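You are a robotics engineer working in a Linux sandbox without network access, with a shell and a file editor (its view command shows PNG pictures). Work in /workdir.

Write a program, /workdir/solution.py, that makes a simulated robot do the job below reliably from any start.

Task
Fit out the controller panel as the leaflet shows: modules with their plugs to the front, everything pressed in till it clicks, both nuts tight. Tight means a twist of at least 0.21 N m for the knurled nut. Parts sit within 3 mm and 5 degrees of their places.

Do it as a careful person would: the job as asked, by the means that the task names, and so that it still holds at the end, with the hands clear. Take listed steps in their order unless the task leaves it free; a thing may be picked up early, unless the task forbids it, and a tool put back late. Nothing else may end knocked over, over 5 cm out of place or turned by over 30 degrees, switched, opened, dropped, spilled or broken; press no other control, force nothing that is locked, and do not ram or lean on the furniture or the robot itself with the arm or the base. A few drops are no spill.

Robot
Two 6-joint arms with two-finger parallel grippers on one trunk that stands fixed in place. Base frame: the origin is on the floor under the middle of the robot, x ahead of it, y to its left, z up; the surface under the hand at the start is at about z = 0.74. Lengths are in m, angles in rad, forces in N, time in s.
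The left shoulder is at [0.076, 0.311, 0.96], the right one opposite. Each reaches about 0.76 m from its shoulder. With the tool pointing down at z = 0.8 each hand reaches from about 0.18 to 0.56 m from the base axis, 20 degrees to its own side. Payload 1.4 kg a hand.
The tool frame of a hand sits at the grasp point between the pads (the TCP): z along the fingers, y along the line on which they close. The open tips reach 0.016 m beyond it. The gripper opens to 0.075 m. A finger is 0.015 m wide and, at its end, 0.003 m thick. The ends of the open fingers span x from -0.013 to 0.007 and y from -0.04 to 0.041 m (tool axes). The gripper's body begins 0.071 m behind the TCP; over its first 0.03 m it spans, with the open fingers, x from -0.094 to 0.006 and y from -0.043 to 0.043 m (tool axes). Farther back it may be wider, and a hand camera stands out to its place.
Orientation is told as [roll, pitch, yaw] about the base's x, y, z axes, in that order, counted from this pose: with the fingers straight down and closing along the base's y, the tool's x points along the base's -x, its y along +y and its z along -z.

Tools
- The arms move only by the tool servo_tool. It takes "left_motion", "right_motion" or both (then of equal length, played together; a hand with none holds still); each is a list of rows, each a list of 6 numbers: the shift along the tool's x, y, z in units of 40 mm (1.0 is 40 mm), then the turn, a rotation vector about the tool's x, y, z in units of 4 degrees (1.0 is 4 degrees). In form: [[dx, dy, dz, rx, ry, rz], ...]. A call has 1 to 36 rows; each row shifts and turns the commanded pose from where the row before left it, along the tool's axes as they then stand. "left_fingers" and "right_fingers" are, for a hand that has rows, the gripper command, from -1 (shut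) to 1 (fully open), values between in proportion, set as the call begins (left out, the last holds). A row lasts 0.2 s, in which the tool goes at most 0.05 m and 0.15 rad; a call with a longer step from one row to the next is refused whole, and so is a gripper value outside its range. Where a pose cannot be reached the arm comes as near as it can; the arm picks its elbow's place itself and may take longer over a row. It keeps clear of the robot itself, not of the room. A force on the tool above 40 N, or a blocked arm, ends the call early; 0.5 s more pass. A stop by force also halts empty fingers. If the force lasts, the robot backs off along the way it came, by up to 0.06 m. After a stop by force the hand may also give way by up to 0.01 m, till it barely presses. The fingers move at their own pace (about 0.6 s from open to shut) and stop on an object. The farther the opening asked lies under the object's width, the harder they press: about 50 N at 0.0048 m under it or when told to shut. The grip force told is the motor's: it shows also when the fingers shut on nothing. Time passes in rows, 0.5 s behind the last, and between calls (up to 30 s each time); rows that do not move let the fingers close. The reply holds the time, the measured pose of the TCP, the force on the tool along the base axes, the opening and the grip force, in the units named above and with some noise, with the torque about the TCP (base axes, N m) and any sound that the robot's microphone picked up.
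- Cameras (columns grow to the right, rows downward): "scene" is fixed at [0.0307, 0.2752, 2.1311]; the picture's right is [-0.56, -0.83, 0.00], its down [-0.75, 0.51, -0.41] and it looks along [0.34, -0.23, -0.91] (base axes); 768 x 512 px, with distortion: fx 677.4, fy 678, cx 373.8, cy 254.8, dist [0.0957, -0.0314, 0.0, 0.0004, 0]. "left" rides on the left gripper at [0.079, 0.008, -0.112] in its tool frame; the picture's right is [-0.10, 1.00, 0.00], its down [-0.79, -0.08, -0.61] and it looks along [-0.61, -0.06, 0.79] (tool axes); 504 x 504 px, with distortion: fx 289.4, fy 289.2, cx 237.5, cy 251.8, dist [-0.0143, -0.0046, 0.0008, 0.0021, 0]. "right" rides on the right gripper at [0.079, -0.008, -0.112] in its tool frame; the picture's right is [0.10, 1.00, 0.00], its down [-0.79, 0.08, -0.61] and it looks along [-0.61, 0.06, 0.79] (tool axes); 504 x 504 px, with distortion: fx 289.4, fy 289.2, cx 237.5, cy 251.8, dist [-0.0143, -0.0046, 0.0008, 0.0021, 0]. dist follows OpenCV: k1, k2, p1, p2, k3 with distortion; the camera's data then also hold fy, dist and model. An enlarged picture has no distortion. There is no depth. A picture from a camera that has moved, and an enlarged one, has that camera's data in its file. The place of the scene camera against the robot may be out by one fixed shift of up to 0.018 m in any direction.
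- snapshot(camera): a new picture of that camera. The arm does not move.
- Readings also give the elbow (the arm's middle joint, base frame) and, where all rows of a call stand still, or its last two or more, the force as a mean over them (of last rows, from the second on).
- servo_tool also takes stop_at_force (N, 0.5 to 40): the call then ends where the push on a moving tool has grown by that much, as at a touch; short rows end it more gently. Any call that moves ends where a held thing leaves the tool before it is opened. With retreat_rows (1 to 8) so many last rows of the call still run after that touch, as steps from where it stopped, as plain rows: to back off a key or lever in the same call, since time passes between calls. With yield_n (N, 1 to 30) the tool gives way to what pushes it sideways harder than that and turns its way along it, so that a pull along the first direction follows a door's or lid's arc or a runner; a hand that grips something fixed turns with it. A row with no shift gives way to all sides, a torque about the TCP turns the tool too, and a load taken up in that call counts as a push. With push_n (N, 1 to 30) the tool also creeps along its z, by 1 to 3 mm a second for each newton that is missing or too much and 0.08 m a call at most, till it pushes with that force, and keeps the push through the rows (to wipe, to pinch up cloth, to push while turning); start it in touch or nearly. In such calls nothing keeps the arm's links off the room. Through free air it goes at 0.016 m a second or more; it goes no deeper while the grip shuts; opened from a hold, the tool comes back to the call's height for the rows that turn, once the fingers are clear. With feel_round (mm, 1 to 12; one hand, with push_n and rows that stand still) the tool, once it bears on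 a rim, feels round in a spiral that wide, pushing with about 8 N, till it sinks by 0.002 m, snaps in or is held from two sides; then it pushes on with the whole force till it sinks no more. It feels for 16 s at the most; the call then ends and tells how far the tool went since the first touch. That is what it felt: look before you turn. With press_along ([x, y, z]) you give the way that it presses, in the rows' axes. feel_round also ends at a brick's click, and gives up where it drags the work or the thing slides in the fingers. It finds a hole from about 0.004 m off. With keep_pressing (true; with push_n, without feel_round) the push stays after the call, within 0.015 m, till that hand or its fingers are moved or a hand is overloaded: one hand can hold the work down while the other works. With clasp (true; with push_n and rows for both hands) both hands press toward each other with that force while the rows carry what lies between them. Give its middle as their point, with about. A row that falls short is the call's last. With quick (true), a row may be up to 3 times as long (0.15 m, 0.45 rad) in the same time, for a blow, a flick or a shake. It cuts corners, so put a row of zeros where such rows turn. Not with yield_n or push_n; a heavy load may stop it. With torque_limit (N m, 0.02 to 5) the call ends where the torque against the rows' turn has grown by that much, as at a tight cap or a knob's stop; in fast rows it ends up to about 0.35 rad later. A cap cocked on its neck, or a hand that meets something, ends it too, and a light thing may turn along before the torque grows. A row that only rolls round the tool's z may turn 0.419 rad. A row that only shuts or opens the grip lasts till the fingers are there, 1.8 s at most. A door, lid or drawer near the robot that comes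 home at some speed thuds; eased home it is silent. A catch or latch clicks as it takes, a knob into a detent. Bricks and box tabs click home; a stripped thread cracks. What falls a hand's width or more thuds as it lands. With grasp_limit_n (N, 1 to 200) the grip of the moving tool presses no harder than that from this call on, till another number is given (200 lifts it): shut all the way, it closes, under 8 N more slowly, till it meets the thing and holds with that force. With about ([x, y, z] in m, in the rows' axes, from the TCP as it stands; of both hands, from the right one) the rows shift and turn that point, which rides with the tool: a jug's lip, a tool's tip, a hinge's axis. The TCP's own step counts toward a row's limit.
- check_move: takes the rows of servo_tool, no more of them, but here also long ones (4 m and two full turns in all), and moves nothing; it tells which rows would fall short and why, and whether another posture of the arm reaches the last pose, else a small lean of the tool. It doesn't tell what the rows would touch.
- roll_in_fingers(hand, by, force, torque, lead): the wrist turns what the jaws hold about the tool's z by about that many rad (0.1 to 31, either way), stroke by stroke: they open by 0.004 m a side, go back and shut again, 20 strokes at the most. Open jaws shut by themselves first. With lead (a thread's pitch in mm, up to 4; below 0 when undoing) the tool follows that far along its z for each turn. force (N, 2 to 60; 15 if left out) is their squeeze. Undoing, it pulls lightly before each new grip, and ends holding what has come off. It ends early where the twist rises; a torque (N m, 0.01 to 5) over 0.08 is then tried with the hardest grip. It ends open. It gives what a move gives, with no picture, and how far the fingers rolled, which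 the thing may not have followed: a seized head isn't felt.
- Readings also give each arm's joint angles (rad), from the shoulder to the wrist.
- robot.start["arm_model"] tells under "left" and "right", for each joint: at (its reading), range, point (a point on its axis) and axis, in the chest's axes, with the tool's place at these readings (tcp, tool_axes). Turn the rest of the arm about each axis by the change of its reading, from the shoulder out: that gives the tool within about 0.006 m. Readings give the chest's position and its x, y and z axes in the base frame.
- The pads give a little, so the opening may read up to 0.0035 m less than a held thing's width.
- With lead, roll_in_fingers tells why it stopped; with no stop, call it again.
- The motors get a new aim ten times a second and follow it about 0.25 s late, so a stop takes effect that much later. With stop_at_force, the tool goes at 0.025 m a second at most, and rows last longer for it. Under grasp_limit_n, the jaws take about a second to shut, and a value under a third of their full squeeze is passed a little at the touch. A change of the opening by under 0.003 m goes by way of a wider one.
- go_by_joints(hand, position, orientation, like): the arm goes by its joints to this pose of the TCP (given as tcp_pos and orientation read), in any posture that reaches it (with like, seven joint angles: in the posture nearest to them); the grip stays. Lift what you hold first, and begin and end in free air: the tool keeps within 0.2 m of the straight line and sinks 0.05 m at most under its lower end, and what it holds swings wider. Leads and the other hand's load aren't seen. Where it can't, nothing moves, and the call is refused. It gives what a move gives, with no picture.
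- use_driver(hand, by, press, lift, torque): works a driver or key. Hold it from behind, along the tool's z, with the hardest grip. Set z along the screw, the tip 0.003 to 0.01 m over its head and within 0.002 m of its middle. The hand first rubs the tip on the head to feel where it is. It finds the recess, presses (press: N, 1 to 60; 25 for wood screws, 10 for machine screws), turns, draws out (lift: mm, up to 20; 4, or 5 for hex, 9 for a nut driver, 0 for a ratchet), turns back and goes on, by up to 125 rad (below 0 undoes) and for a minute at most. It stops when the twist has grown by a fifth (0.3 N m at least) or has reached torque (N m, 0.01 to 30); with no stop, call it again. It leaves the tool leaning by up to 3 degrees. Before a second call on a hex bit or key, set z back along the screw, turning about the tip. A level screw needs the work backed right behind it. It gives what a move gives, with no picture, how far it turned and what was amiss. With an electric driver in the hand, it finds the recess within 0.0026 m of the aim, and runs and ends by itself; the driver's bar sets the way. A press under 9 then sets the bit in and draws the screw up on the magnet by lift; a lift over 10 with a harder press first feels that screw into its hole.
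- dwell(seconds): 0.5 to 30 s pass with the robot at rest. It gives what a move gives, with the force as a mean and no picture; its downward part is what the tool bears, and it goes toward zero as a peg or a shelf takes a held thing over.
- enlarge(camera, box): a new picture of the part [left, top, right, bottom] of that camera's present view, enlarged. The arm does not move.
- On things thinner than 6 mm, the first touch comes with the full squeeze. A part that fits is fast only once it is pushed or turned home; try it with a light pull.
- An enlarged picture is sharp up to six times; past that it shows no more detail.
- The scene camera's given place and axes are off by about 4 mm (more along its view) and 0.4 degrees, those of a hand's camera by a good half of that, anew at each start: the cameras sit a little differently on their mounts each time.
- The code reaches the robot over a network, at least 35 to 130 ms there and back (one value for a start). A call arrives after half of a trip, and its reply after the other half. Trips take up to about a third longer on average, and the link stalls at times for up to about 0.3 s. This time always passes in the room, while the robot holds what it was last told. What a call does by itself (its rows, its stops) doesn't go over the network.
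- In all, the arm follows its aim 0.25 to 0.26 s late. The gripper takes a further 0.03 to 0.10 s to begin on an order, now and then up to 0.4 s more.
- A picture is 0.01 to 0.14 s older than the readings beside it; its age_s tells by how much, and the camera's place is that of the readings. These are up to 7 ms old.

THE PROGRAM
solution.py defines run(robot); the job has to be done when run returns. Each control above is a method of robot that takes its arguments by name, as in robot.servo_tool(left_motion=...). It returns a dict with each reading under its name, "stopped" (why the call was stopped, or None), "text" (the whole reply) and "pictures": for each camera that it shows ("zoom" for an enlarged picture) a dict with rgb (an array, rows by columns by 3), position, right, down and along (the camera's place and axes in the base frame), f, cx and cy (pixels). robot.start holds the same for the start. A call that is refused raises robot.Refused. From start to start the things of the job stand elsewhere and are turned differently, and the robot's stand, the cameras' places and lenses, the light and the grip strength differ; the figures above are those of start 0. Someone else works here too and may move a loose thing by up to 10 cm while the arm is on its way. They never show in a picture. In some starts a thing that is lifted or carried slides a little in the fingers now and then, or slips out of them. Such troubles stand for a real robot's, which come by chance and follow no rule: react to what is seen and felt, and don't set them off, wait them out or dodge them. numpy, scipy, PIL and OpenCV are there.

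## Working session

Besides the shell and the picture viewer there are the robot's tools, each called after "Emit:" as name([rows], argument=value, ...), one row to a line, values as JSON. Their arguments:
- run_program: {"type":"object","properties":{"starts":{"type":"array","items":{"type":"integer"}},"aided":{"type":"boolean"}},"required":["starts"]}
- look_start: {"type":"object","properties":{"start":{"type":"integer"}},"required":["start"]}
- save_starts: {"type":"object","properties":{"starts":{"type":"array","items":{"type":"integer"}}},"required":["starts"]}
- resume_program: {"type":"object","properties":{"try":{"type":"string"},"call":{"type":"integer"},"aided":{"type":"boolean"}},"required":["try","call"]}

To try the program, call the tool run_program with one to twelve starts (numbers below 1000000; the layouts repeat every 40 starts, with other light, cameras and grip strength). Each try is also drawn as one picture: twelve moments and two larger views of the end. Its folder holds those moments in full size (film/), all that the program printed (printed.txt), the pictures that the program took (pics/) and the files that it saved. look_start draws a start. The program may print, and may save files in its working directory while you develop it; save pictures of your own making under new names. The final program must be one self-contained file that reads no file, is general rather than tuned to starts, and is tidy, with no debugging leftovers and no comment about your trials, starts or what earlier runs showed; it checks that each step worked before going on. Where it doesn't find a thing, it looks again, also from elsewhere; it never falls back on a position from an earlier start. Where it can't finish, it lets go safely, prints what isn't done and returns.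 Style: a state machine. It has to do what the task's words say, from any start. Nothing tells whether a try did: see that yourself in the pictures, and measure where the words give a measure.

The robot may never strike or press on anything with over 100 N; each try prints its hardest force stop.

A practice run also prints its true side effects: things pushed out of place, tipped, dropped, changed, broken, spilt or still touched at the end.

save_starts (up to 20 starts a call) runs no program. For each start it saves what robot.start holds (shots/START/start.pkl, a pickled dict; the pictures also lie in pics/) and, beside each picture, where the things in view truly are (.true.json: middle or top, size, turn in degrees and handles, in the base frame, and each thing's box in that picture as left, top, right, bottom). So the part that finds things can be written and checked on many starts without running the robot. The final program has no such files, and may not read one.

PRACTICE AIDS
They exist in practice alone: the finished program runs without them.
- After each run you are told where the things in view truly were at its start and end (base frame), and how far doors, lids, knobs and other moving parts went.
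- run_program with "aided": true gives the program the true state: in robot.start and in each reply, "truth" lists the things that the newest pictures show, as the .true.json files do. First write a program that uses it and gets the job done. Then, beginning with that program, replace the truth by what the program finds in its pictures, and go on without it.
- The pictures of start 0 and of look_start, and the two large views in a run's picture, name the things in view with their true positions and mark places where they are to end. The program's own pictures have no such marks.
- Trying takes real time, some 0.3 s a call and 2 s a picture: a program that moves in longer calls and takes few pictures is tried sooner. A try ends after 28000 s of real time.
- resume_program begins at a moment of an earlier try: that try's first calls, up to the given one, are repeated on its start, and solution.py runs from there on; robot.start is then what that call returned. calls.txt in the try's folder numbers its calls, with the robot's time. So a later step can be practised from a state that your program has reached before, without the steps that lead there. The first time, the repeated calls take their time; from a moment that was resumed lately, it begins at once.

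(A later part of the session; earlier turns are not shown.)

```bash
cd /workdir && cat src/d_arm.py
```

```text
# ---------------------------------------------------------------- the arms

JOINTS = [0, 1, 3, 4, 5, 6]
STIFFNESS = np.array([80.0, 80.0, 80.0, 10.0, 10.0, 10.0])
FULL_OPENING = 75.0


class Trouble(Exception):
    """A move was cut short, or the load was lost."""


class Blocked(Trouble):
    """The tool fell too far behind its aim."""


class Chain:
    """The kinematics of one arm, for one posture or for many at a time."""

    def __init__(self, model, chest):
        self.zero = np.array(model["at"])[JOINTS]
        self.low, self.high = np.array(model["range"])[JOINTS].T
        self.points = apply(chest, np.array(model["point"])[JOINTS])
        self.axes = unit(np.array(model["axis"])[JOINTS] @ chest[:3, :3].T)
        self.tool = chest @ frame(model["tcp"], Rotation.from_matrix(np.transpose(model["tool_axes"])).as_matrix())
        self.centre = self.points[5] + self.axes[5] * ((self.points[4] - self.points[5]) @ self.axes[5])
        self.straight = self.zero[2] - angle_about(self.axes[1], *np.diff(self.points[1:4], axis=0))
        self.twists = np.zeros((6, 4, 4))
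        self.twists[:, :3, :3] = np.cross(np.eye(3), self.axes[:, None, :])
        self.twists[:, :3, 3] = np.cross(self.points, self.axes)

    def forward(self, q):
        """The tool's pose, a point on each joint's axis, and these axes."""
        angles = (q - self.zero)[..., None, None]
        steps = np.eye(4) + np.sin(angles) * self.twists + (1 - np.cos(angles)) * (self.twists @ self.twists)
        T = np.broadcast_to(np.eye(4), steps.shape[:-3] + (4, 4))
        points, axes = [], []
        for i in range(6):
            points.append(T[..., :3, :3] @ self.points[i] + T[..., :3, 3])
            axes.append(T[..., :3, :3] @ self.axes[i])
            T = T @ steps[..., i, :, :]
        return T @ self.tool, np.stack(points, -2), np.stack(axes, -2)

    def pose(self, q):
        return self.forward(q)[0]

    def jacobian(self, q, point):
        _, points, axes = self.forward(q)
        return np.c_[np.cross(axes, point - points), axes].T

    def inverse(self, goals, least_bend=0.0):
        """The postures with the elbow up that reach the goals, or that stretch toward them."""
        base, shoulder, elbow, wrist = self.points[:4]
        upright, across, _, _, hinge, spindle = self.axes
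        moved = goals @ inv(self.tool)
        R = moved[..., :3, :3]
        centre = R @ self.centre + moved[..., :3, 3] - base
        swing = angle_about(upright, self.centre - base, centre)
        pointing = turned_about(upright, -swing, R @ spindle)
        side = np.sign(np.cross(hinge, spindle) @ across)
        nod = side * (np.arcsin(np.clip(pointing @ across, -1, 1)) - np.arcsin(spindle @ across))
        pitch = angle_about(across, turned_about(hinge, nod, spindle), pointing)
        level = (turned_about(upright, swing, across)[..., None, :] @ R)[..., 0, :]
        roll = angle_about(spindle, level, turned_about(hinge, -nod, across))
        reach = (turned_about(upright, -swing, centre) + base - shoulder
                 - turned_about(across, pitch, self.centre - wrist))
        upper, lower = elbow - shoulder, wrist - elbow
        cosine = (((reach * reach).sum(-1) - upper @ upper - lower @ lower)
                  / (2 * np.linalg.norm(upper) * np.linalg.norm(lower)))
        fold = np.arccos(np.clip(cosine, -1, np.cos(least_bend))) - angle_about(across, upper, lower)
        lift = angle_about(across, upper + turned_about(across, fold, lower), reach)
        middle = (self.low + self.high) / 2
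        return middle + wrapped(self.zero + np.stack([swing, lift, fold, pitch - lift - fold, nod, roll], -1) - middle)

    def slack(self, q):
        """How far (rad) a posture is from the joints' ends and from a straight elbow."""
        return np.minimum(np.minimum(q - self.low, self.high - q).min(-1), (q[..., 2] - self.straight - 0.2) / 2)

    def levers(self, q):
        """How hard the arm's weight bears on each joint, in rough measure."""
        _, points, axes = self.forward(q)
        masses = np.stack([points[..., 2, :], points[..., 3, :], self.pose(q)[..., :3, 3]], -2)
        weights = np.array([[0, 0, 0], [1, 1.6, 0.5], [0, 1.6, 0.5], [0, 0, 2], [0, 0, 2], [0, 0, 2]])
        arms = masses[..., None, :, :] - points[..., :, None, :]
        return (np.cross(axes[..., :, None, :], arms)[..., 2] * weights).sum(-1)


class Arm:
    """Drives one arm through its soft, sticky joints and tracks how far it truly lies from its readings."""

    def __init__(self, robot, side):
        self.robot, self.side = robot, side
        start = robot.start
        self.chain = Chain(start["arm_model"][side], frame(start["chest position"]))
        self.q = self.chain.zero
        self.sense = np.zeros(6)
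        self.sounds = []
        self.popped = False
        self.take(start)
        self.aim = self.q.copy()
        self.adrift = False
        # For each joint: how far it rests from its aim, and how far it trails that aim when it moves.
        self.lag = np.c_[np.zeros(6), [5, 14, 10, 9, 7, 6]] * 1e-3
        self.lag_doubt = np.array([np.diag([8e-3, 0.4 * width]) ** 2 for width in self.lag[:, 1]])
        # The errors of the readings: each joint's offset, play and sag, then a shift of the whole arm.
        self.errors = np.zeros(21)
        self.doubt = np.diag(np.r_[[20, 25, 25, 50, 50, 50], [4, 1.5, 1.5, 2, 3, 3], [0, 15, 15, 30, 20, 0],
                                   [12, 12, 4]] * 1e-3) ** 2

    def take(self, reply):
        """Notes the readings of a reply."""
        self.reply = reply
        self.stop = reply.get("stopped") or ("out of reach" if "out of reach" in reply.get("text", "") else "")
        self.stop = self.stop or ("the elbow has snapped through" if self.overstretched else "")
        self.sounds.append(str(reply.get("heard")))
        self.popped |= "pop" in self.sounds[-1]
        turned = Rotation.from_euler("xyz", self.reading("orientation")).as_matrix()
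        q = self.chain.inverse(frame(self.reading("tcp_pos"), turned @ TOOL_DOWN))
        self.sense = np.clip(self.sense + (q - self.q) / 2.5e-3, -1, 1)
        self.q = q

    def reading(self, name):
        return np.array(self.reply[f"{self.side}_{name}"], float)

    def heard(self, sound):
        return any(sound in sounds for sounds in self.sounds)

    @property
    def opening(self):
        return float(self.reading("opening")) / MM

    @property
    def overstretched(self):
        return self.reading("joint angles")[JOINTS[2]] < self.chain.straight

    def offsets(self, q, sense):
        offset, play, sag = self.errors[:18].reshape(3, 6)
        return offset + play * sense + sag * self.chain.levers(q)

    def pose_at(self, q, sense):
        return frame(self.errors[18:]) @ self.chain.pose(q + self.offsets(q, sense))

    @property
    def pose(self):
        """Where the tool truly is."""
        return self.pose_at(self.q, self.sense)

    def postures(self, goals, least_bend=0.0):
        """The joints' true angles with the tool at the goals."""
        return self.chain.inverse(frame(-self.errors[18:]) @ goals, least_bend)

    def solve(self, goals, sense=0.0):
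        """The readings at which the tool would truly be at the goals, or as near as the joints allow."""
        true = self.postures(goals, max(0.05, 0.2 + self.offsets(self.q, 0.0)[2]))
        q = true - self.offsets(true - self.offsets(true, sense), sense)
        return np.clip(q, self.chain.low + 0.02, self.chain.high - 0.02)

    def slack(self, goals):
        """How easily the tool gets to the goals; below 0 where it doesn't."""
        return self.chain.slack(self.postures(goals))

    def sensitivity(self, point):
        """How the errors move what the hand carries at this point."""
        jacobian = self.chain.jacobian(self.q + self.offsets(self.q, self.sense), point - self.errors[18:])
        return np.hstack([jacobian, jacobian * self.sense, jacobian * self.chain.levers(self.q), np.eye(6, 3)])

    def doubt_at(self, point):
        slopes = self.sensitivity(point)
        return slopes @ self.doubt @ slopes.T

    def correct(self, thing, fit, point):
        """Shares the gap between where a thing was expected and where it was seen between arm and thing."""
        seen = inv(self.pose) @ fit.pose
        own = apply(inv(thing.pose), point)
        slopes = self.sensitivity(point)
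        before = slopes @ self.doubt @ slopes.T + thing.doubt
        gain = self.doubt @ slopes.T @ np.linalg.inv(before)
        left = thing.doubt @ np.linalg.inv(before)
        miss = gap_at(thing.pose, fit.pose, point)
        thing.pose = nudged(thing.pose, left @ miss, point) if thing.loose else thing.pose
        for _ in range(3):
            now = self.pose @ seen
            self.errors -= gain @ np.r_[apply(now, own) - apply(thing.pose, own), gap(thing.pose, now)[3:]]
        self.doubt = self.doubt - gain @ (before - fit.doubt) @ gain.T
        if thing.loose:
            thing.pose = self.pose @ seen
            thing.doubt = thing.doubt - left @ (before - fit.doubt) @ left.T

    def bend(self, q, force, point, torque=(0, 0, 0)):
        """How far the aim must lie beyond a posture for the tool to push with this force at a point."""
        return self.chain.jacobian(q, point).T @ np.r_[force, torque] / STIFFNESS

    def aims_for(self, postures):
        """Aims that lead the joints through the postures, each ahead by its joint's friction."""
        rest, width = self.lag.T
        lead = np.clip((self.aim - self.q - rest) / width, -1, 1)
        aims, last = [], self.q
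        for q in postures:
            lead = np.clip(lead + (q - last) / 3e-3, -1, 1)
            aims.append(q + rest + width * lead)
            last = q
        return np.array(aims)

    def send(self, aims, opening=None, still=0, **options):
        """Plays the aims, one a row, in as few calls as may be."""
        aims = np.array(aims).reshape(-1, 6)
        aims[:, 2] = np.maximum(aims[:, 2], self.chain.straight + 0.14)
        rows, at = [], self.chain.pose(self.aim)
        for goal in self.chain.pose(aims):
            step = gap(at, goal)
            pieces = 1 + int(max(np.linalg.norm(step[:3]) / 0.048, np.linalg.norm(step[3:]) / 0.145))
            for piece in [between(at, goal, (i + 1) / pieces) for i in range(pieces)]:
                local = inv(at) @ piece
                rows.append(np.r_[local[:3, 3] / 0.04, turn_of(local[:3, :3]) / (4 * DEG)].tolist())
                at = piece
        rows += [[0.0] * 6] * still
        if opening is not None:
            options[f"{self.side}_fingers"] = float(np.clip(2 * opening / FULL_OPENING - 1, -1, 1))
        before = self.q
        for first in range(0, len(rows), 36):
            self.take(self.robot.servo_tool(**{f"{self.side}_motion": rows[first:first + 36]}, **options))
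            if self.stop:
                break
        self.aim = self.q.copy() if self.stop else aims[-1]
        self.adrift |= bool(self.stop)
        travel = np.abs(self.q - before).sum()
        self.doubt[:6, :6] += np.diag([1, 1, 1, 2, 2, 2]) ** 2 * (0.6e-3 ** 2 + 2e-3 ** 2 * travel)
        self.doubt[18:, 18:] += np.eye(3) * (0.1e-3 ** 2 + 0.6e-3 ** 2 * travel)
        self.lag_doubt[:, 0, 0] += 0.5e-3 ** 2 + 4e-3 ** 2 * travel

    def glide(self, poses, speed=1.0, opening=None, still=0):
        """Moves through free air along the poses, easing in and out, and learns how the joints trail."""
        poses = [self.pose] + list(poses)
        fine = [self.pose]
        for a, b in zip(poses, poses[1:]):
            step = gap(a, b)
            pieces = 1 + int(max(np.linalg.norm(step[:3]) / 0.02, np.linalg.norm(step[3:]) / 0.1))
            fine += [between(a, b, (i + 1) / pieces) for i in range(pieces)]
        path = self.solve(np.array(fine), self.sense)
        heading = np.clip(self.sense + (path[-1] - path[max(-3, -len(path))]) / 2.5e-3, -1, 1)
        path += np.linspace(0, self.offsets(self.q, self.sense) - self.offsets(self.q, heading), len(path))
        steps = np.array([gap(a, b) for a, b in zip(fine, fine[1:])])
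        effort = np.max([np.linalg.norm(steps[:, :3], axis=1) / 0.04, np.linalg.norm(steps[:, 3:], axis=1) / 0.12,
                         np.abs(np.diff(path, axis=0)).max(1) / 0.13], axis=0)
        marks = np.r_[0, np.cumsum(effort + 1e-9)]
        count = int(np.ceil(marks[-1] / speed + 2 * min(1.0, 4 * marks[-1]) + 0.5))
        pace = np.minimum(np.minimum(np.arange(count) + 0.7, count - 0.6 - np.arange(count)), 2.0)
        at = np.cumsum(pace) / pace.sum() * marks[-1]
        postures = np.transpose([np.interp(at, marks, joint) for joint in path.T])
        tail = postures[-1] - np.vstack([self.q, postures])[max(-4, -count - 1)]
        self.send(self.aims_for(postures), opening, still)
        if self.adrift:
            self.anchor()
        elif np.abs(self.aim - self.q - self.lag[:, 0]).max() > 0.07:
            self.adrift = True
            raise Blocked("the arm was held up")
        else:
            self.learn_lag(tail)

    def anchor(self):
        """A stop leaves the robot's aim a little off the readings: sets it to a known one again."""
        pose = self.chain.pose(self.aim)
        orientation = Rotation.from_matrix(pose[:3, :3] @ TOOL_DOWN).as_euler("xyz")
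        with contextlib.suppress(self.robot.Refused):
            self.take(self.robot.go_by_joints(hand=self.side, position=pose[:3, 3].tolist(),
                                              orientation=orientation.tolist(),
                                              like=np.insert(self.aim, 2, 0).tolist()))
            self.adrift = bool(self.stop)

    def fold_back(self):
        """Bends an overstretched elbow the right way again."""
        self.aim = self.q + (0, -0.45, 0.6, -0.15, 0, 0)
        self.anchor()

    def learn_lag(self, tail):
        for joint in np.flatnonzero(np.abs(tail) > 6e-3):
            row = np.array([1.0, np.sign(tail[joint])])
            doubt = self.lag_doubt[joint]
            gain = doubt @ row / (row @ doubt @ row + 2.5e-3 ** 2)
            self.lag[joint] += gain * np.clip(self.aim[joint] - self.q[joint] - row @ self.lag[joint], -0.02, 0.02)
            self.lag[joint, 1] = max(self.lag[joint, 1], 2e-3)
            self.lag_doubt[joint] = doubt - np.outer(gain, row @ doubt)
```

```bash
cd /workdir && sed -n 278,372p src/h_job.py
```

```text
        self.use(hand)
        openings = np.minimum(move.span + np.array([18, 13, 8]), FULL_OPENING)
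        costs = strain(hand, np.array([part.footing @ move.entry] * 3), openings, self.planner.terrain)
        hand.travel(self.above(25), openings[np.argmin(costs + [0, 0.3, 1])])
        self.origin = part.pose
        if not hand.sight(part, hand.picture()):
            self.failures.append(move)
            return self.look_around
        return self.way_home() or (self.plan if self.has_moved(8, 10) else self.pick)

    def has_moved(self, shifts, turns):
        """Whether the part lies more than so many mm or degrees from where the move was planned for it."""
        moved = gap(self.origin, self.part.pose)
        return np.linalg.norm(moved[:3]) > shifts * MM or np.linalg.norm(moved[3:]) > turns * DEG

    def pick(self):
        """Lowers the fingers around the part, shuts them and lifts it. For a flat one they bear on the table."""
        hand, part, move = self.hand, self.part, self.move
        self.failures.append(move)
        hand.sounds.clear()
        for height in (6, 3):
            hand.glide([self.above(height)], 0.5 if height > 3 else 0.2)
            if not hand.sight_closely(part):
                return self.look_around
            if self.has_moved(15, 20):
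                return self.plan
            aside = (inv(self.above(height)) @ hand.pose)[1, 3] / MM
            if abs(aside) < (hand.opening - move.span) / 2 - 2.5:
                break
        entry = part.footing @ move.entry
        hand.glide([entry], 0.2)
        short = gap(entry, hand.pose)[2]
        if short > 1.5 * MM:
            hand.glide([raised(entry, -0.5 * short)], 0.2)
        if gap(entry, hand.pose)[2] > 5 * MM:
            hand.lift(30)
            return self.plan
        if part.on_table and apply(entry, PAD * MM)[:, 2].min() < TABLE_Z + 4.5 * MM:
            force = -UP * (8 if part.kind is BAR else 2.5)
            hand.send(hand.aim + np.outer((0.5, 1), hand.bend(hand.q, force, entry[:3, 3])))
        slide = (inv(hand.pose) @ entry)[:3, 3] * (1, 0, 1)
        with contextlib.suppress(Blocked):
            hand.send(hand.aim, 0, still=3)
        if not move.width - 4.5 < hand.opening < move.width + 7:
            hand.relax()
            hand.grip(min(move.span + 12, FULL_OPENING))
            hand.lift(30)
            return self.look_around
        hand.load, hand.hold = part, frame(slide) @ inv(move.held)
        self.origin, part.pose = part.footing, None
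        hand.lift(45, 0.5)
        hand.search_load(hand.close_up(part, hand.pose @ hand.hold), 3)
        return self.carry

    def carry(self):
        """Chooses where to take the part, as it now lies in the fingers."""
        ready = self.part is self.waiting[0] and (self.hand.holds_firmly or self.tries["set_down"] > 3)
        self.move = self.planner.load_to_seat(self.hand) if ready else None
        return self.set_down if self.move is None else self.hover

    def set_down(self):
        """Stands the part on the table, to be taken anew."""
        hand, part = self.hand, self.part
        stand = self.planner.load_to_stand(hand)
        move = stand or self.planner.load_to_table(hand)
        target = self.origin if move is None else move.target
        hand.travel(raised(target, 25 * MM) @ inv(hand.hold))
        hand.sight_load(hand.close_up(part, hand.pose @ hand.hold), 3, 4)
        hand.glide([raised(target, 14 * MM) @ inv(hand.hold)], 0.3)
        Descent(hand, target @ inv(hand.hold), target[:3, 3]).run(2.0)
        hand.relax()
        spot = (hand.pose @ hand.hold)[:3, 3]
        part.lies(frame((*spot[:2], target[2, 3]), target[:3, :3]), doubt_of((6, 6, 0.5), (0.7, 0.7, 4)))
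        hand.release(8)
        hand.lift(30)
        return self.choose if stand else self.look_around

    # ------------------------------------------------------------ fitting

    def over_seat(self, height):
        """The part's pose so many mm above where it first touches the panel."""
        part, target = self.part, self.move.target
        return raised(target, part.goal[2, 3] + (part.kind.touch + height) * MM - target[2, 3])

    def hover(self):
        """Brings the part over its seat and measures both."""
        hand, part = self.hand, self.part
        point = self.over_seat(0)[:3, 3]
        steps = np.array([(0, 0, 32), (0, -14, 32), (0, 14, 32), (0, 0, 50), (0, 0, 70)])
        poses = np.array([shift(*self.panel.pose[:3, :3] @ step) @ self.over_seat(0) for step in steps])
        costs = (self.planner.terrain.crowding(poses, part.shape.skin) + [0, 0.3, 0.3, 1.2, 1.8]
                 + lenient_strain(hand, poses @ inv(hand.hold), round(hand.opening), self.planner.terrain))
        hand.travel(poses[costs.argmin()] @ inv(hand.hold))
        picture, hold = hand.picture(), hand.hold
        seen = hand.search_load(picture, 2)
```

```bash
cd /workdir && cat src/g_plan.py
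```

```text
# ---------------------------------------------------------------- planning a move

CAMERA_BERTH = 6


class Terrain:
    """The heights of the things on the table, each grown by a few margins."""

    MARGINS = (0, 2, 5, 12)

    def __init__(self, things):
        heights = np.zeros((np.ptp(WORK_AREA, axis=0) / MM).astype(int), np.uint8)
        solids = [apply(thing.pose, solid[2]) for thing in things if thing.pose is not None
                  for solid in thing.shape.solids]
        for points in sorted(solids, key=lambda points: points[:, 2].max()):
            hull = cv2.convexHull(np.round((points[:, :2] - WORK_AREA[0])[:, ::-1] / MM * 8).astype(np.int32))
            cv2.fillConvexPoly(heights, hull, round((points[:, 2].max() - TABLE_Z) / MM), cv2.LINE_8, 3)
        heights = cv2.erode(heights, np.ones((2, 2)))
        discs = [cv2.getStructuringElement(cv2.MORPH_ELLIPSE, (2 * m + 1, 2 * m + 1)) for m in self.MARGINS]
        self.heights = [cv2.dilate(heights, disc) for disc in discs]

    def crowding(self, poses, points):
        """For each pose, into how many of the margins the points reach."""
        counts = [np.zeros(0, int)]
        last = np.array(self.heights[0].shape) - 1
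        for first in range(0, len(poses), 300):
            some = poses[first:first + 300, :3]
            places = np.float32((some[..., :3] @ points.T + some[..., 3:] - np.r_[WORK_AREA[0], TABLE_Z][:, None]) / MM)
            pose, point = np.nonzero(places[:, 2] < self.heights[0].max() + 6)
            x, y, z = places[pose, :, point].T
            cells = (x + 1).astype(int).clip(0, last[0]), (y + 1).astype(int).clip(0, last[1])
            counts.append(sum(np.bincount(pose[(heights[cells] > 0) & (z < heights[cells] + margin / 3 - 0.3)],
                                          minlength=len(some)) > 0
                              for margin, heights in zip(self.MARGINS, self.heights)))
        return np.concatenate(counts)

    def veiling(self, eyes, points):
        """For each eye, the share of the points that it can't see."""
        rays = points + np.linspace(0.04, 1, 25)[:, None, None] * (eyes[:, None, None] - points)
        x, y, z = np.moveaxis((rays - np.r_[WORK_AREA[0], TABLE_Z]) / MM, -1, 0)
        last = np.array(self.heights[0].shape) - 1
        tops = self.heights[0][(x + 1).astype(int).clip(0, last[0]), (y + 1).astype(int).clip(0, last[1])]
        return (z < tops - 1.0).any(1).mean(1)


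class Grips:
    """Ways to grip a part: the tool's poses in the part's frame before and after the fingers shut."""

    def __init__(self, rows):
        self.rows = rows
        self.entry, self.held = (np.reshape([row[i] for row in rows], (-1, 4, 4)) for i in (0, 1))
        self.span, self.width, self.cost = (np.array([row[i] for row in rows], float) for i in (2, 3, 4))

    def only(self, indices):
        return Grips([self.rows[i] for i in indices])


@functools.lru_cache(maxsize=None)
def grips_of(kind, up, fine=True):
    """The grips on a part that lies with this axis upward; the coarse ones are enough for looking ahead."""
    body = kind.make(PAINT["grey"]).solids[0][2]
    level = np.roll(up, 1)
    rows = []
    for heading in np.arange(0, 360, 90 if kind is not NUT else 15 if fine else 360) * DEG:
        forward = turned_about(np.array(up), heading, level)
        box = frame(body.mean(0), np.c_[forward, np.cross(up, forward), up])
        length, width, height = np.ptp(apply(inv(box), body), axis=0) / MM
        depths = [depth for depth in kind.depths if depth < height + 6] or [height - 1]
        if width > 60:
            continue
        for lean in [*range(-60, 71, 5), 57.5] if fine else range(-60, 71, 15):
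            tool = leaning(0, lean * DEG)
            x, _, z = apply(tool, PAD).T
            for depth in depths if fine else depths[::2]:
                lift = height / 2 - depth - z.min()
                touching = np.abs(z + lift) < height / 2
                for ahead in np.array([0, -0.15, -0.3, 0.15] if fine and kind is not NUT else [0]) * length:
                    forth = ahead - x[touching].mean()
                    area = (touching & (np.abs(x + forth) < length / 2)).sum() * 1.5 ** 2
                    cost = ((max(depths) - depth) / 6 + abs(ahead) / 10 + abs(lean - 20) / 40 + max(0, 140 - area) / 60)
                    for skew in kind.skews if fine else [0]:
                        span = min(width / np.cos(skew * DEG) + 1.7 * depth * abs(np.tan(skew * DEG)), 62)
                        entry, held = (box @ shift(ahead) @ yawed(angle) @ shift(forth - ahead, 0, lift) @ tool
                                       for angle in (skew * DEG, 0))
                        rows.append((entry, held, round(span), round(width), cost + abs(skew) / 12, (heading, lean)))
    return Grips(rows)


class Move:
    """One hand takes a part with a grip and brings it to a target, which is its seat or a stand on the table."""

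    def __init__(self, hand, grip, target, cost):
        self.hand, self.grip, self.target, self.cost = hand, grip, target, cost
        self.entry, self.held, self.span, self.width = grip[:4]

    @property
    def skew(self):
        return np.linalg.norm(gap(self.entry, self.held)[3:])


def strain(hand, poses, openings, terrain, least_slack=0.05):
    """How awkward each tool pose is; endless where it is out of reach or the gripper would hit something."""
    openings = np.broadcast_to(openings, poses.shape[:-2])
    slack = np.minimum(hand.slack(poses), hand.slack(raised(poses, 40 * MM)) + 0.03)
    cost = np.where(slack > least_slack, 8 * np.maximum(0.25 - slack, 0), np.inf)
    for opening in np.unique(openings[np.isfinite(cost)]):
        these = np.isfinite(cost) & (openings == opening)
        lowest = (poses[these][:, 2, :3] @ gripper_shape(round(opening)).corners.T).min(1) + poses[these][:, 2, 3]
        cost[these] += np.where(lowest < TABLE_Z, np.inf, 0)
        these &= np.isfinite(cost)
        crowding = terrain.crowding(poses[these], gripper_shape(round(opening), berth=CAMERA_BERTH).skin)
        cost[these] += np.array([0, 0.2, 0.8, 2, np.inf])[crowding]
    return cost


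def lenient_strain(hand, poses, openings, terrain):
    """The strain, where poses that are only just out of bounds may be taken at a price."""
    return np.minimum(strain(hand, poses, openings, terrain),
                      4 + strain(hand, raised(poses, 3 * MM), openings - 3, terrain, 0.01))


def with_blindness(costs, hand, poses, part, pose, terrain):
    """The costs of tool poses, raised where the hand's camera would have a poor view of the part at a pose."""
    corners = apply(pose, part.shape.solids[0][2])
    corners = corners[::max(1, len(corners) // 8)]
    these = np.isfinite(costs)
    eyes = (poses[these] @ hand.mount)[:, :3, 3]
    hidden = terrain.veiling(eyes, np.vstack([corners, (corners + corners.mean(0)) / 2]))
    costs[these] += 1.5 * hidden + 6 * hidden ** 4
    return costs


def seats_of(part):
    """The poses in which the hand may leave a part at its place, with what each costs."""
    if part.kind is NUT:
        return np.array([part.goal @ shift(z=NUT.catch) @ yawed(yaw * DEG) for yaw in range(0, 360, 15)]), np.zeros(24)
    seats = [(np.eye(4), 0)]
    if part.kind is MODULE:
        seats += [(shift(z=6) @ frame(R=turn([roll * DEG, 0, 0])), abs(roll) / 3) for roll in (-4.5, 4.5, 6)]
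    else:
        seats += [(shift(z=8), 0.3), (shift(z=12), 2)] if part.kind is BAR else [(shift(z=2.5), 1.5)]
        seats += [(seat @ yawed(np.pi), cost) for seat, cost in seats]
    return np.array([part.goal @ seat for seat, _ in seats]), np.array([cost for _, cost in seats])


def seating_cost(hand, part, held, widths, terrain, judge=strain):
    """For each seat and each grip, how awkward it is to leave the part there. A nut's top has to be in view."""
    seats, costs = seats_of(part)
    poses = seats[:, None] @ held
    unseen = (part.kind is NUT) & (poses[..., 2, 2] > -np.cos(44 * DEG))
    costs = np.where(unseen, np.inf, judge(hand, poses, widths + 2, terrain) + costs[:, None])
    return seats, with_blindness(costs, hand, raised(poses, 5 * MM), part, raised(seats[0], 5 * MM), terrain)


def stands_for(points, turns, terrain):
    """Poses on the free table near the robot for a thing with these points, turned these ways."""
    stands = [frame((x, y, TABLE_Z - (points @ R.T)[:, 2].min()), turn(UP * yaw * DEG) @ R)
              for R in turns for x in (0.36, 0.43) for y in np.linspace(-0.24, 0.24, 5) for yaw in range(0, 360, 30)]
    stands = np.reshape(stands, (-1, 4, 4))
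    return stands[terrain.crowding(stands, points[::4]) == 0]


class Planner:
    """Finds the next move that brings a part nearer to its seat, among the other things as they lie."""

    def __init__(self, hands, part, things, failures):
        self.hands, self.part, self.failures = hands, part, failures
        self.terrain = Terrain([thing for thing in things if thing is not part])
        self.known_stands = {}

    def takes(self, hand, grips):
        """What each grip costs on the part as it lies; more where one like it has come to nothing."""
        poses = self.part.footing @ grips.entry
        costs = grips.cost + strain(hand, poses, grips.span + 8, self.terrain)
        for move in self.failures:
            costs += (move.hand is hand) * ((grips.entry * move.entry)[:, :3, :3].sum((1, 2)) > 1 + 2 * np.cos(0.3))
        return with_blindness(costs, hand, raised(poses, 25 * MM), self.part, self.part.pose, self.terrain)

    def to_seat(self):
        """The best move straight to the seat, if there is one."""
        moves = []
        for hand in self.hands:
            grips = grips_of(self.part.kind, upward_axis(self.part.pose))
            seats, _ = seats_of(self.part)
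            grips = grips.only(np.flatnonzero((hand.slack(seats[:, None] @ grips.held) > 0.05).any(0)))
            taking = self.takes(hand, grips)
            grips, taking = grips.only(np.flatnonzero(np.isfinite(taking))), taking[np.isfinite(taking)]
            seats, seating = seating_cost(hand, self.part, grips.held, grips.width, self.terrain)
            moves.append(self.cheapest(hand, grips, seats, taking + seating))
        return min(filter(None, moves), key=lambda move: move.cost, default=None)

    @staticmethod
    def cheapest(hand, grips, targets, costs):
        if not np.isfinite(costs).any():
            return None
        target, grip = np.unravel_index(costs.argmin(), costs.shape)
        return Move(hand, grips.rows[grip], targets[target], costs.min())

    def stands(self, any_way):
        """The stands, and for each what the way on from there to the seat costs."""
        if any_way in self.known_stands:
            return self.known_stands[any_way]
        turns = [(0, 0, 0)] if self.part.kind is not FUSE else []
        if any_way and self.part.kind.foot:
            turns += [(90, 0, 0), (-90, 0, 0), (0, 90, 0), (0, -90, 0)]
        stands = stands_for(self.part.shape.skin, [turn(np.array(rotvec) * DEG) for rotvec in turns], self.terrain)
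        grips = Grips([row for up in {upward_axis(stand) for stand in stands}
                       for row in grips_of(self.part.kind, up, False).rows])
        onward = np.full(len(stands), np.inf)
        links = [(grips.cost + strain(hand, stands[:, None] @ grips.held, grips.span + 8, self.terrain),
                  seating_cost(hand, self.part, grips.held, grips.width, self.terrain)[1].min(0))
                 for hand in self.hands]
        for _ in range(3):
            for handling, seating in links:
                rest = np.minimum(seating, 5 + (handling + onward[:, None]).min(0, initial=np.inf))
                onward = np.minimum(onward, (handling + rest).min(1, initial=np.inf))
        self.known_stands[any_way] = stands, onward
        return stands, onward

    def to_stand(self, any_way):
        """The best move to a stand from which the part can go on, if there is one."""
        stands, onward = self.stands(any_way)
        stands, onward = stands[np.isfinite(onward)], onward[np.isfinite(onward)]
        moves = []
        for hand in self.hands:
            grips = grips_of(self.part.kind, upward_axis(self.part.pose))
            taking = self.takes(hand, grips)
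            best = {grips.rows[i][5]: i for i in np.argsort(-taking) if np.isfinite(taking[i])}
            grips, taking = grips.only(best.values()), taking[list(best.values())]
            leaving = strain(hand, stands[:, None] @ grips.held, grips.span + 8, self.terrain)
            moves.append(self.cheapest(hand, grips, stands, 4 + taking + leaving + 0.7 * onward[:, None]))
        return min(filter(None, moves), key=lambda move: move.cost, default=None)

    def move_aside(self):
        return self.to_stand(False) or self.to_stand(True)

    def next_move(self):
        return self.to_seat() or self.move_aside()

    def hindrance(self, move):
        """What a move that was planned among other things costs among these."""
        leaving = strain(move.hand, (move.target @ move.held)[None], move.width + 2, self.terrain)
        return (self.takes(move.hand, Grips([move.grip])) + leaving)[0]

    @staticmethod
    def present_grip(hand):
        held, width = inv(hand.hold), round(hand.opening + 1)
        return Grips([(held, held, width, width, 0.0)])

    def load_to_seat(self, hand):
        """The best move to the seat for the part as it lies in the fingers, if there is one."""
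        grips = self.present_grip(hand)
        seats, costs = seating_cost(hand, self.part, grips.held, grips.width, self.terrain, lenient_strain)
        return self.cheapest(hand, grips, seats, costs)

    def load_to_stand(self, hand):
        """The best move to a stand for the part as it lies in the fingers, if there is one."""
        grips = self.present_grip(hand)
        for any_way, limit in ((False, np.inf), (True, np.inf), (True, 50)):
            stands, onward = self.stands(any_way)
            leaving = lenient_strain(hand, stands[:, None] @ grips.held, grips.width + 8, self.terrain)
            move = self.cheapest(hand, grips, stands, leaving + np.minimum(onward, limit)[:, None])
            if move is not None:
                return move
        return None

    def load_to_table(self, hand):
        """The best move to a free spot for the part as it hangs, till it or the fingers touch the table."""
        grips = self.present_grip(hand)
        points = np.vstack([self.part.shape.skin, apply(grips.held[0], gripper_shape(round(grips.width[0] + 8)).corners)])
        spots = stands_for(points, [(hand.pose @ hand.hold)[:3, :3]], self.terrain)
        poses = raised(spots, 1 * MM)[:, None] @ grips.held
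        return self.cheapest(hand, grips, spots, lenient_strain(hand, poses, grips.width + 8, self.terrain))


class Drag:
    """A stroke with the shut fingertips that leaves the bar easier to grip.
    Where it lies flat it is pulled nearer by a hole; where it leans or stands on edge it is pushed over."""

    def __init__(self, hands, bar, things, in_vain):
        self.bar, self.origin = bar, bar.pose
        self.hooked = tilt_of(bar.pose) < ASLANT
        terrain = Terrain([thing for thing in things if thing is not bar])
        slides_off = self.hooked and not bar.on_table
        self.obstacles = Terrain([thing for thing in things
                                  if thing is not bar and not (slides_off and thing.name == "rest")])
        options = []
        for hand in hands:
            for spot, way, cost in self.pulls(hand) if self.hooked else self.pushes():
                cost += 2 * sum(np.linalg.norm(apply(tug.origin, tug.spot) - spot) < 25 * MM
                                and unit(tug.way) @ unit(way) > 0.8 for tug in in_vain)
                outward = spot - hand.chain.points[1]
                tools = np.array([self.tip_down(np.arctan2(outward[1], outward[0]), lean * DEG, roll * DEG)
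                                  for lean in np.arange(40, 61, 2.5) for roll in (0, -60, 60)])
                path = np.array([frame(spot + share * way) @ tools for share in np.linspace(0, 1, 6)])
                costs = strain(hand, path, 0, terrain).max(0) + np.abs(tools[:, 2, 1]) + 10 * np.linalg.norm(outward)
                options.append((cost + costs.min(), hand, apply(inv(bar.pose), spot), way, tools[costs.argmin()]))
        self.cost, self.hand, self.spot, self.way, self.tool = min(options, key=lambda option: option[0])

    def crowding(self, poses):
        return np.array([0, 0.1, 0.3, 0.6, 2.5])[self.obstacles.crowding(poses, self.bar.shape.skin)].max()

    def pulls(self, hand):
        """Where to hook the bar and the way to pull it, with what that costs."""
        for side, veer, length in itertools.product((-1, 1), range(-45, 46, 15), (50, 75, 100)):
            hole = np.array([side * BAR_HOLE, 0, BAR.height - 3]) * MM
            spot = apply(self.bar.pose, hole)
            inward = unit((hand.chain.points[1] - spot) * (1, 1, 0))
            way = turned_about(UP, veer * DEG, inward) * length * MM
            yield spot - 2 * MM * unit(way), way, self.crowding(self.trail(hole, way)) - 40 * way @ inward

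    def pushes(self):
        """Where to begin a push on the bar's upper edge and the way to push, with what that costs."""
        bar = self.bar
        along, top = bar.pose[:3, 0], apply(bar.pose, bar.shape.corners)[:, 2].max()
        for side, station in itertools.product((-1, 1), range(-60, 61, 20)):
            across = side * unit(np.cross(UP, along))
            if across @ bar.pose[:3, 2] * bar.pose[2, 2] > -0.15:
                width = np.ptp(apply(bar.pose, bar.shape.corners) @ across)
                spot = bar.middle + station * MM * along - across * (width / 2 + 10 * MM)
                fallen = frame((*(bar.middle + 15 * MM * across)[:2], TABLE_Z)) @ yawed(yaw_of(bar.pose))
                yield np.r_[spot[:2], top - 6.5 * MM], 26 * MM * across, abs(station) / 40 + self.crowding(fallen[None])

    @staticmethod
    def tip_down(heading, lean, roll):
        """The tool's pose about the lowest corner of its shut fingertips."""
        tool = leaning(heading, lean) @ yawed(roll)
        return shift(*-apply(tool, FINGER_TIP + (0, 2.9 * np.sign(-tool[2, 1].round(3)), 0))) @ tool

    def trail(self, hole, way):
        """The bar's poses as it trails behind the hole."""
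        poses = [self.bar.footing]
        for _ in range(5):
            spot, tail = apply(poses[-1], [hole, hole * (-0.55, 0, 1)])
            swing = angle_about(UP, spot - tail, spot + way / 5 - tail)
            poses.append(nudged(poses[-1], np.r_[way / 5, UP * swing], spot))
        return np.array(poses[1:])

    def start(self, height):
        return frame(apply(self.bar.pose, self.spot) + height * MM * UP) @ self.tool

    def run(self):
        hand, spot = self.hand, apply(self.bar.pose, self.spot)
        shares = np.r_[0, 0, np.linspace(0, 1, 16), 1, 1, 1]
        postures = hand.solve(np.array([frame(share * self.way) @ self.start(0) for share in shares]))
        down = np.minimum(np.minimum(3 + 3 * np.arange(21), 8), 2 + 2 * np.arange(21)[::-1]) * self.hooked
        forces = np.outer(down, -UP) + np.outer(down * (0 < shares) / 2, unit(self.way))
        with contextlib.suppress(Blocked):
            hand.send(hand.aims_for(postures) + [hand.bend(q, force, spot + share * self.way)
                                                 for q, force, share in zip(postures, forces, shares)])
        hand.relax()
        self.bar.pose = frame(self.way / 2) @ self.bar.pose
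```

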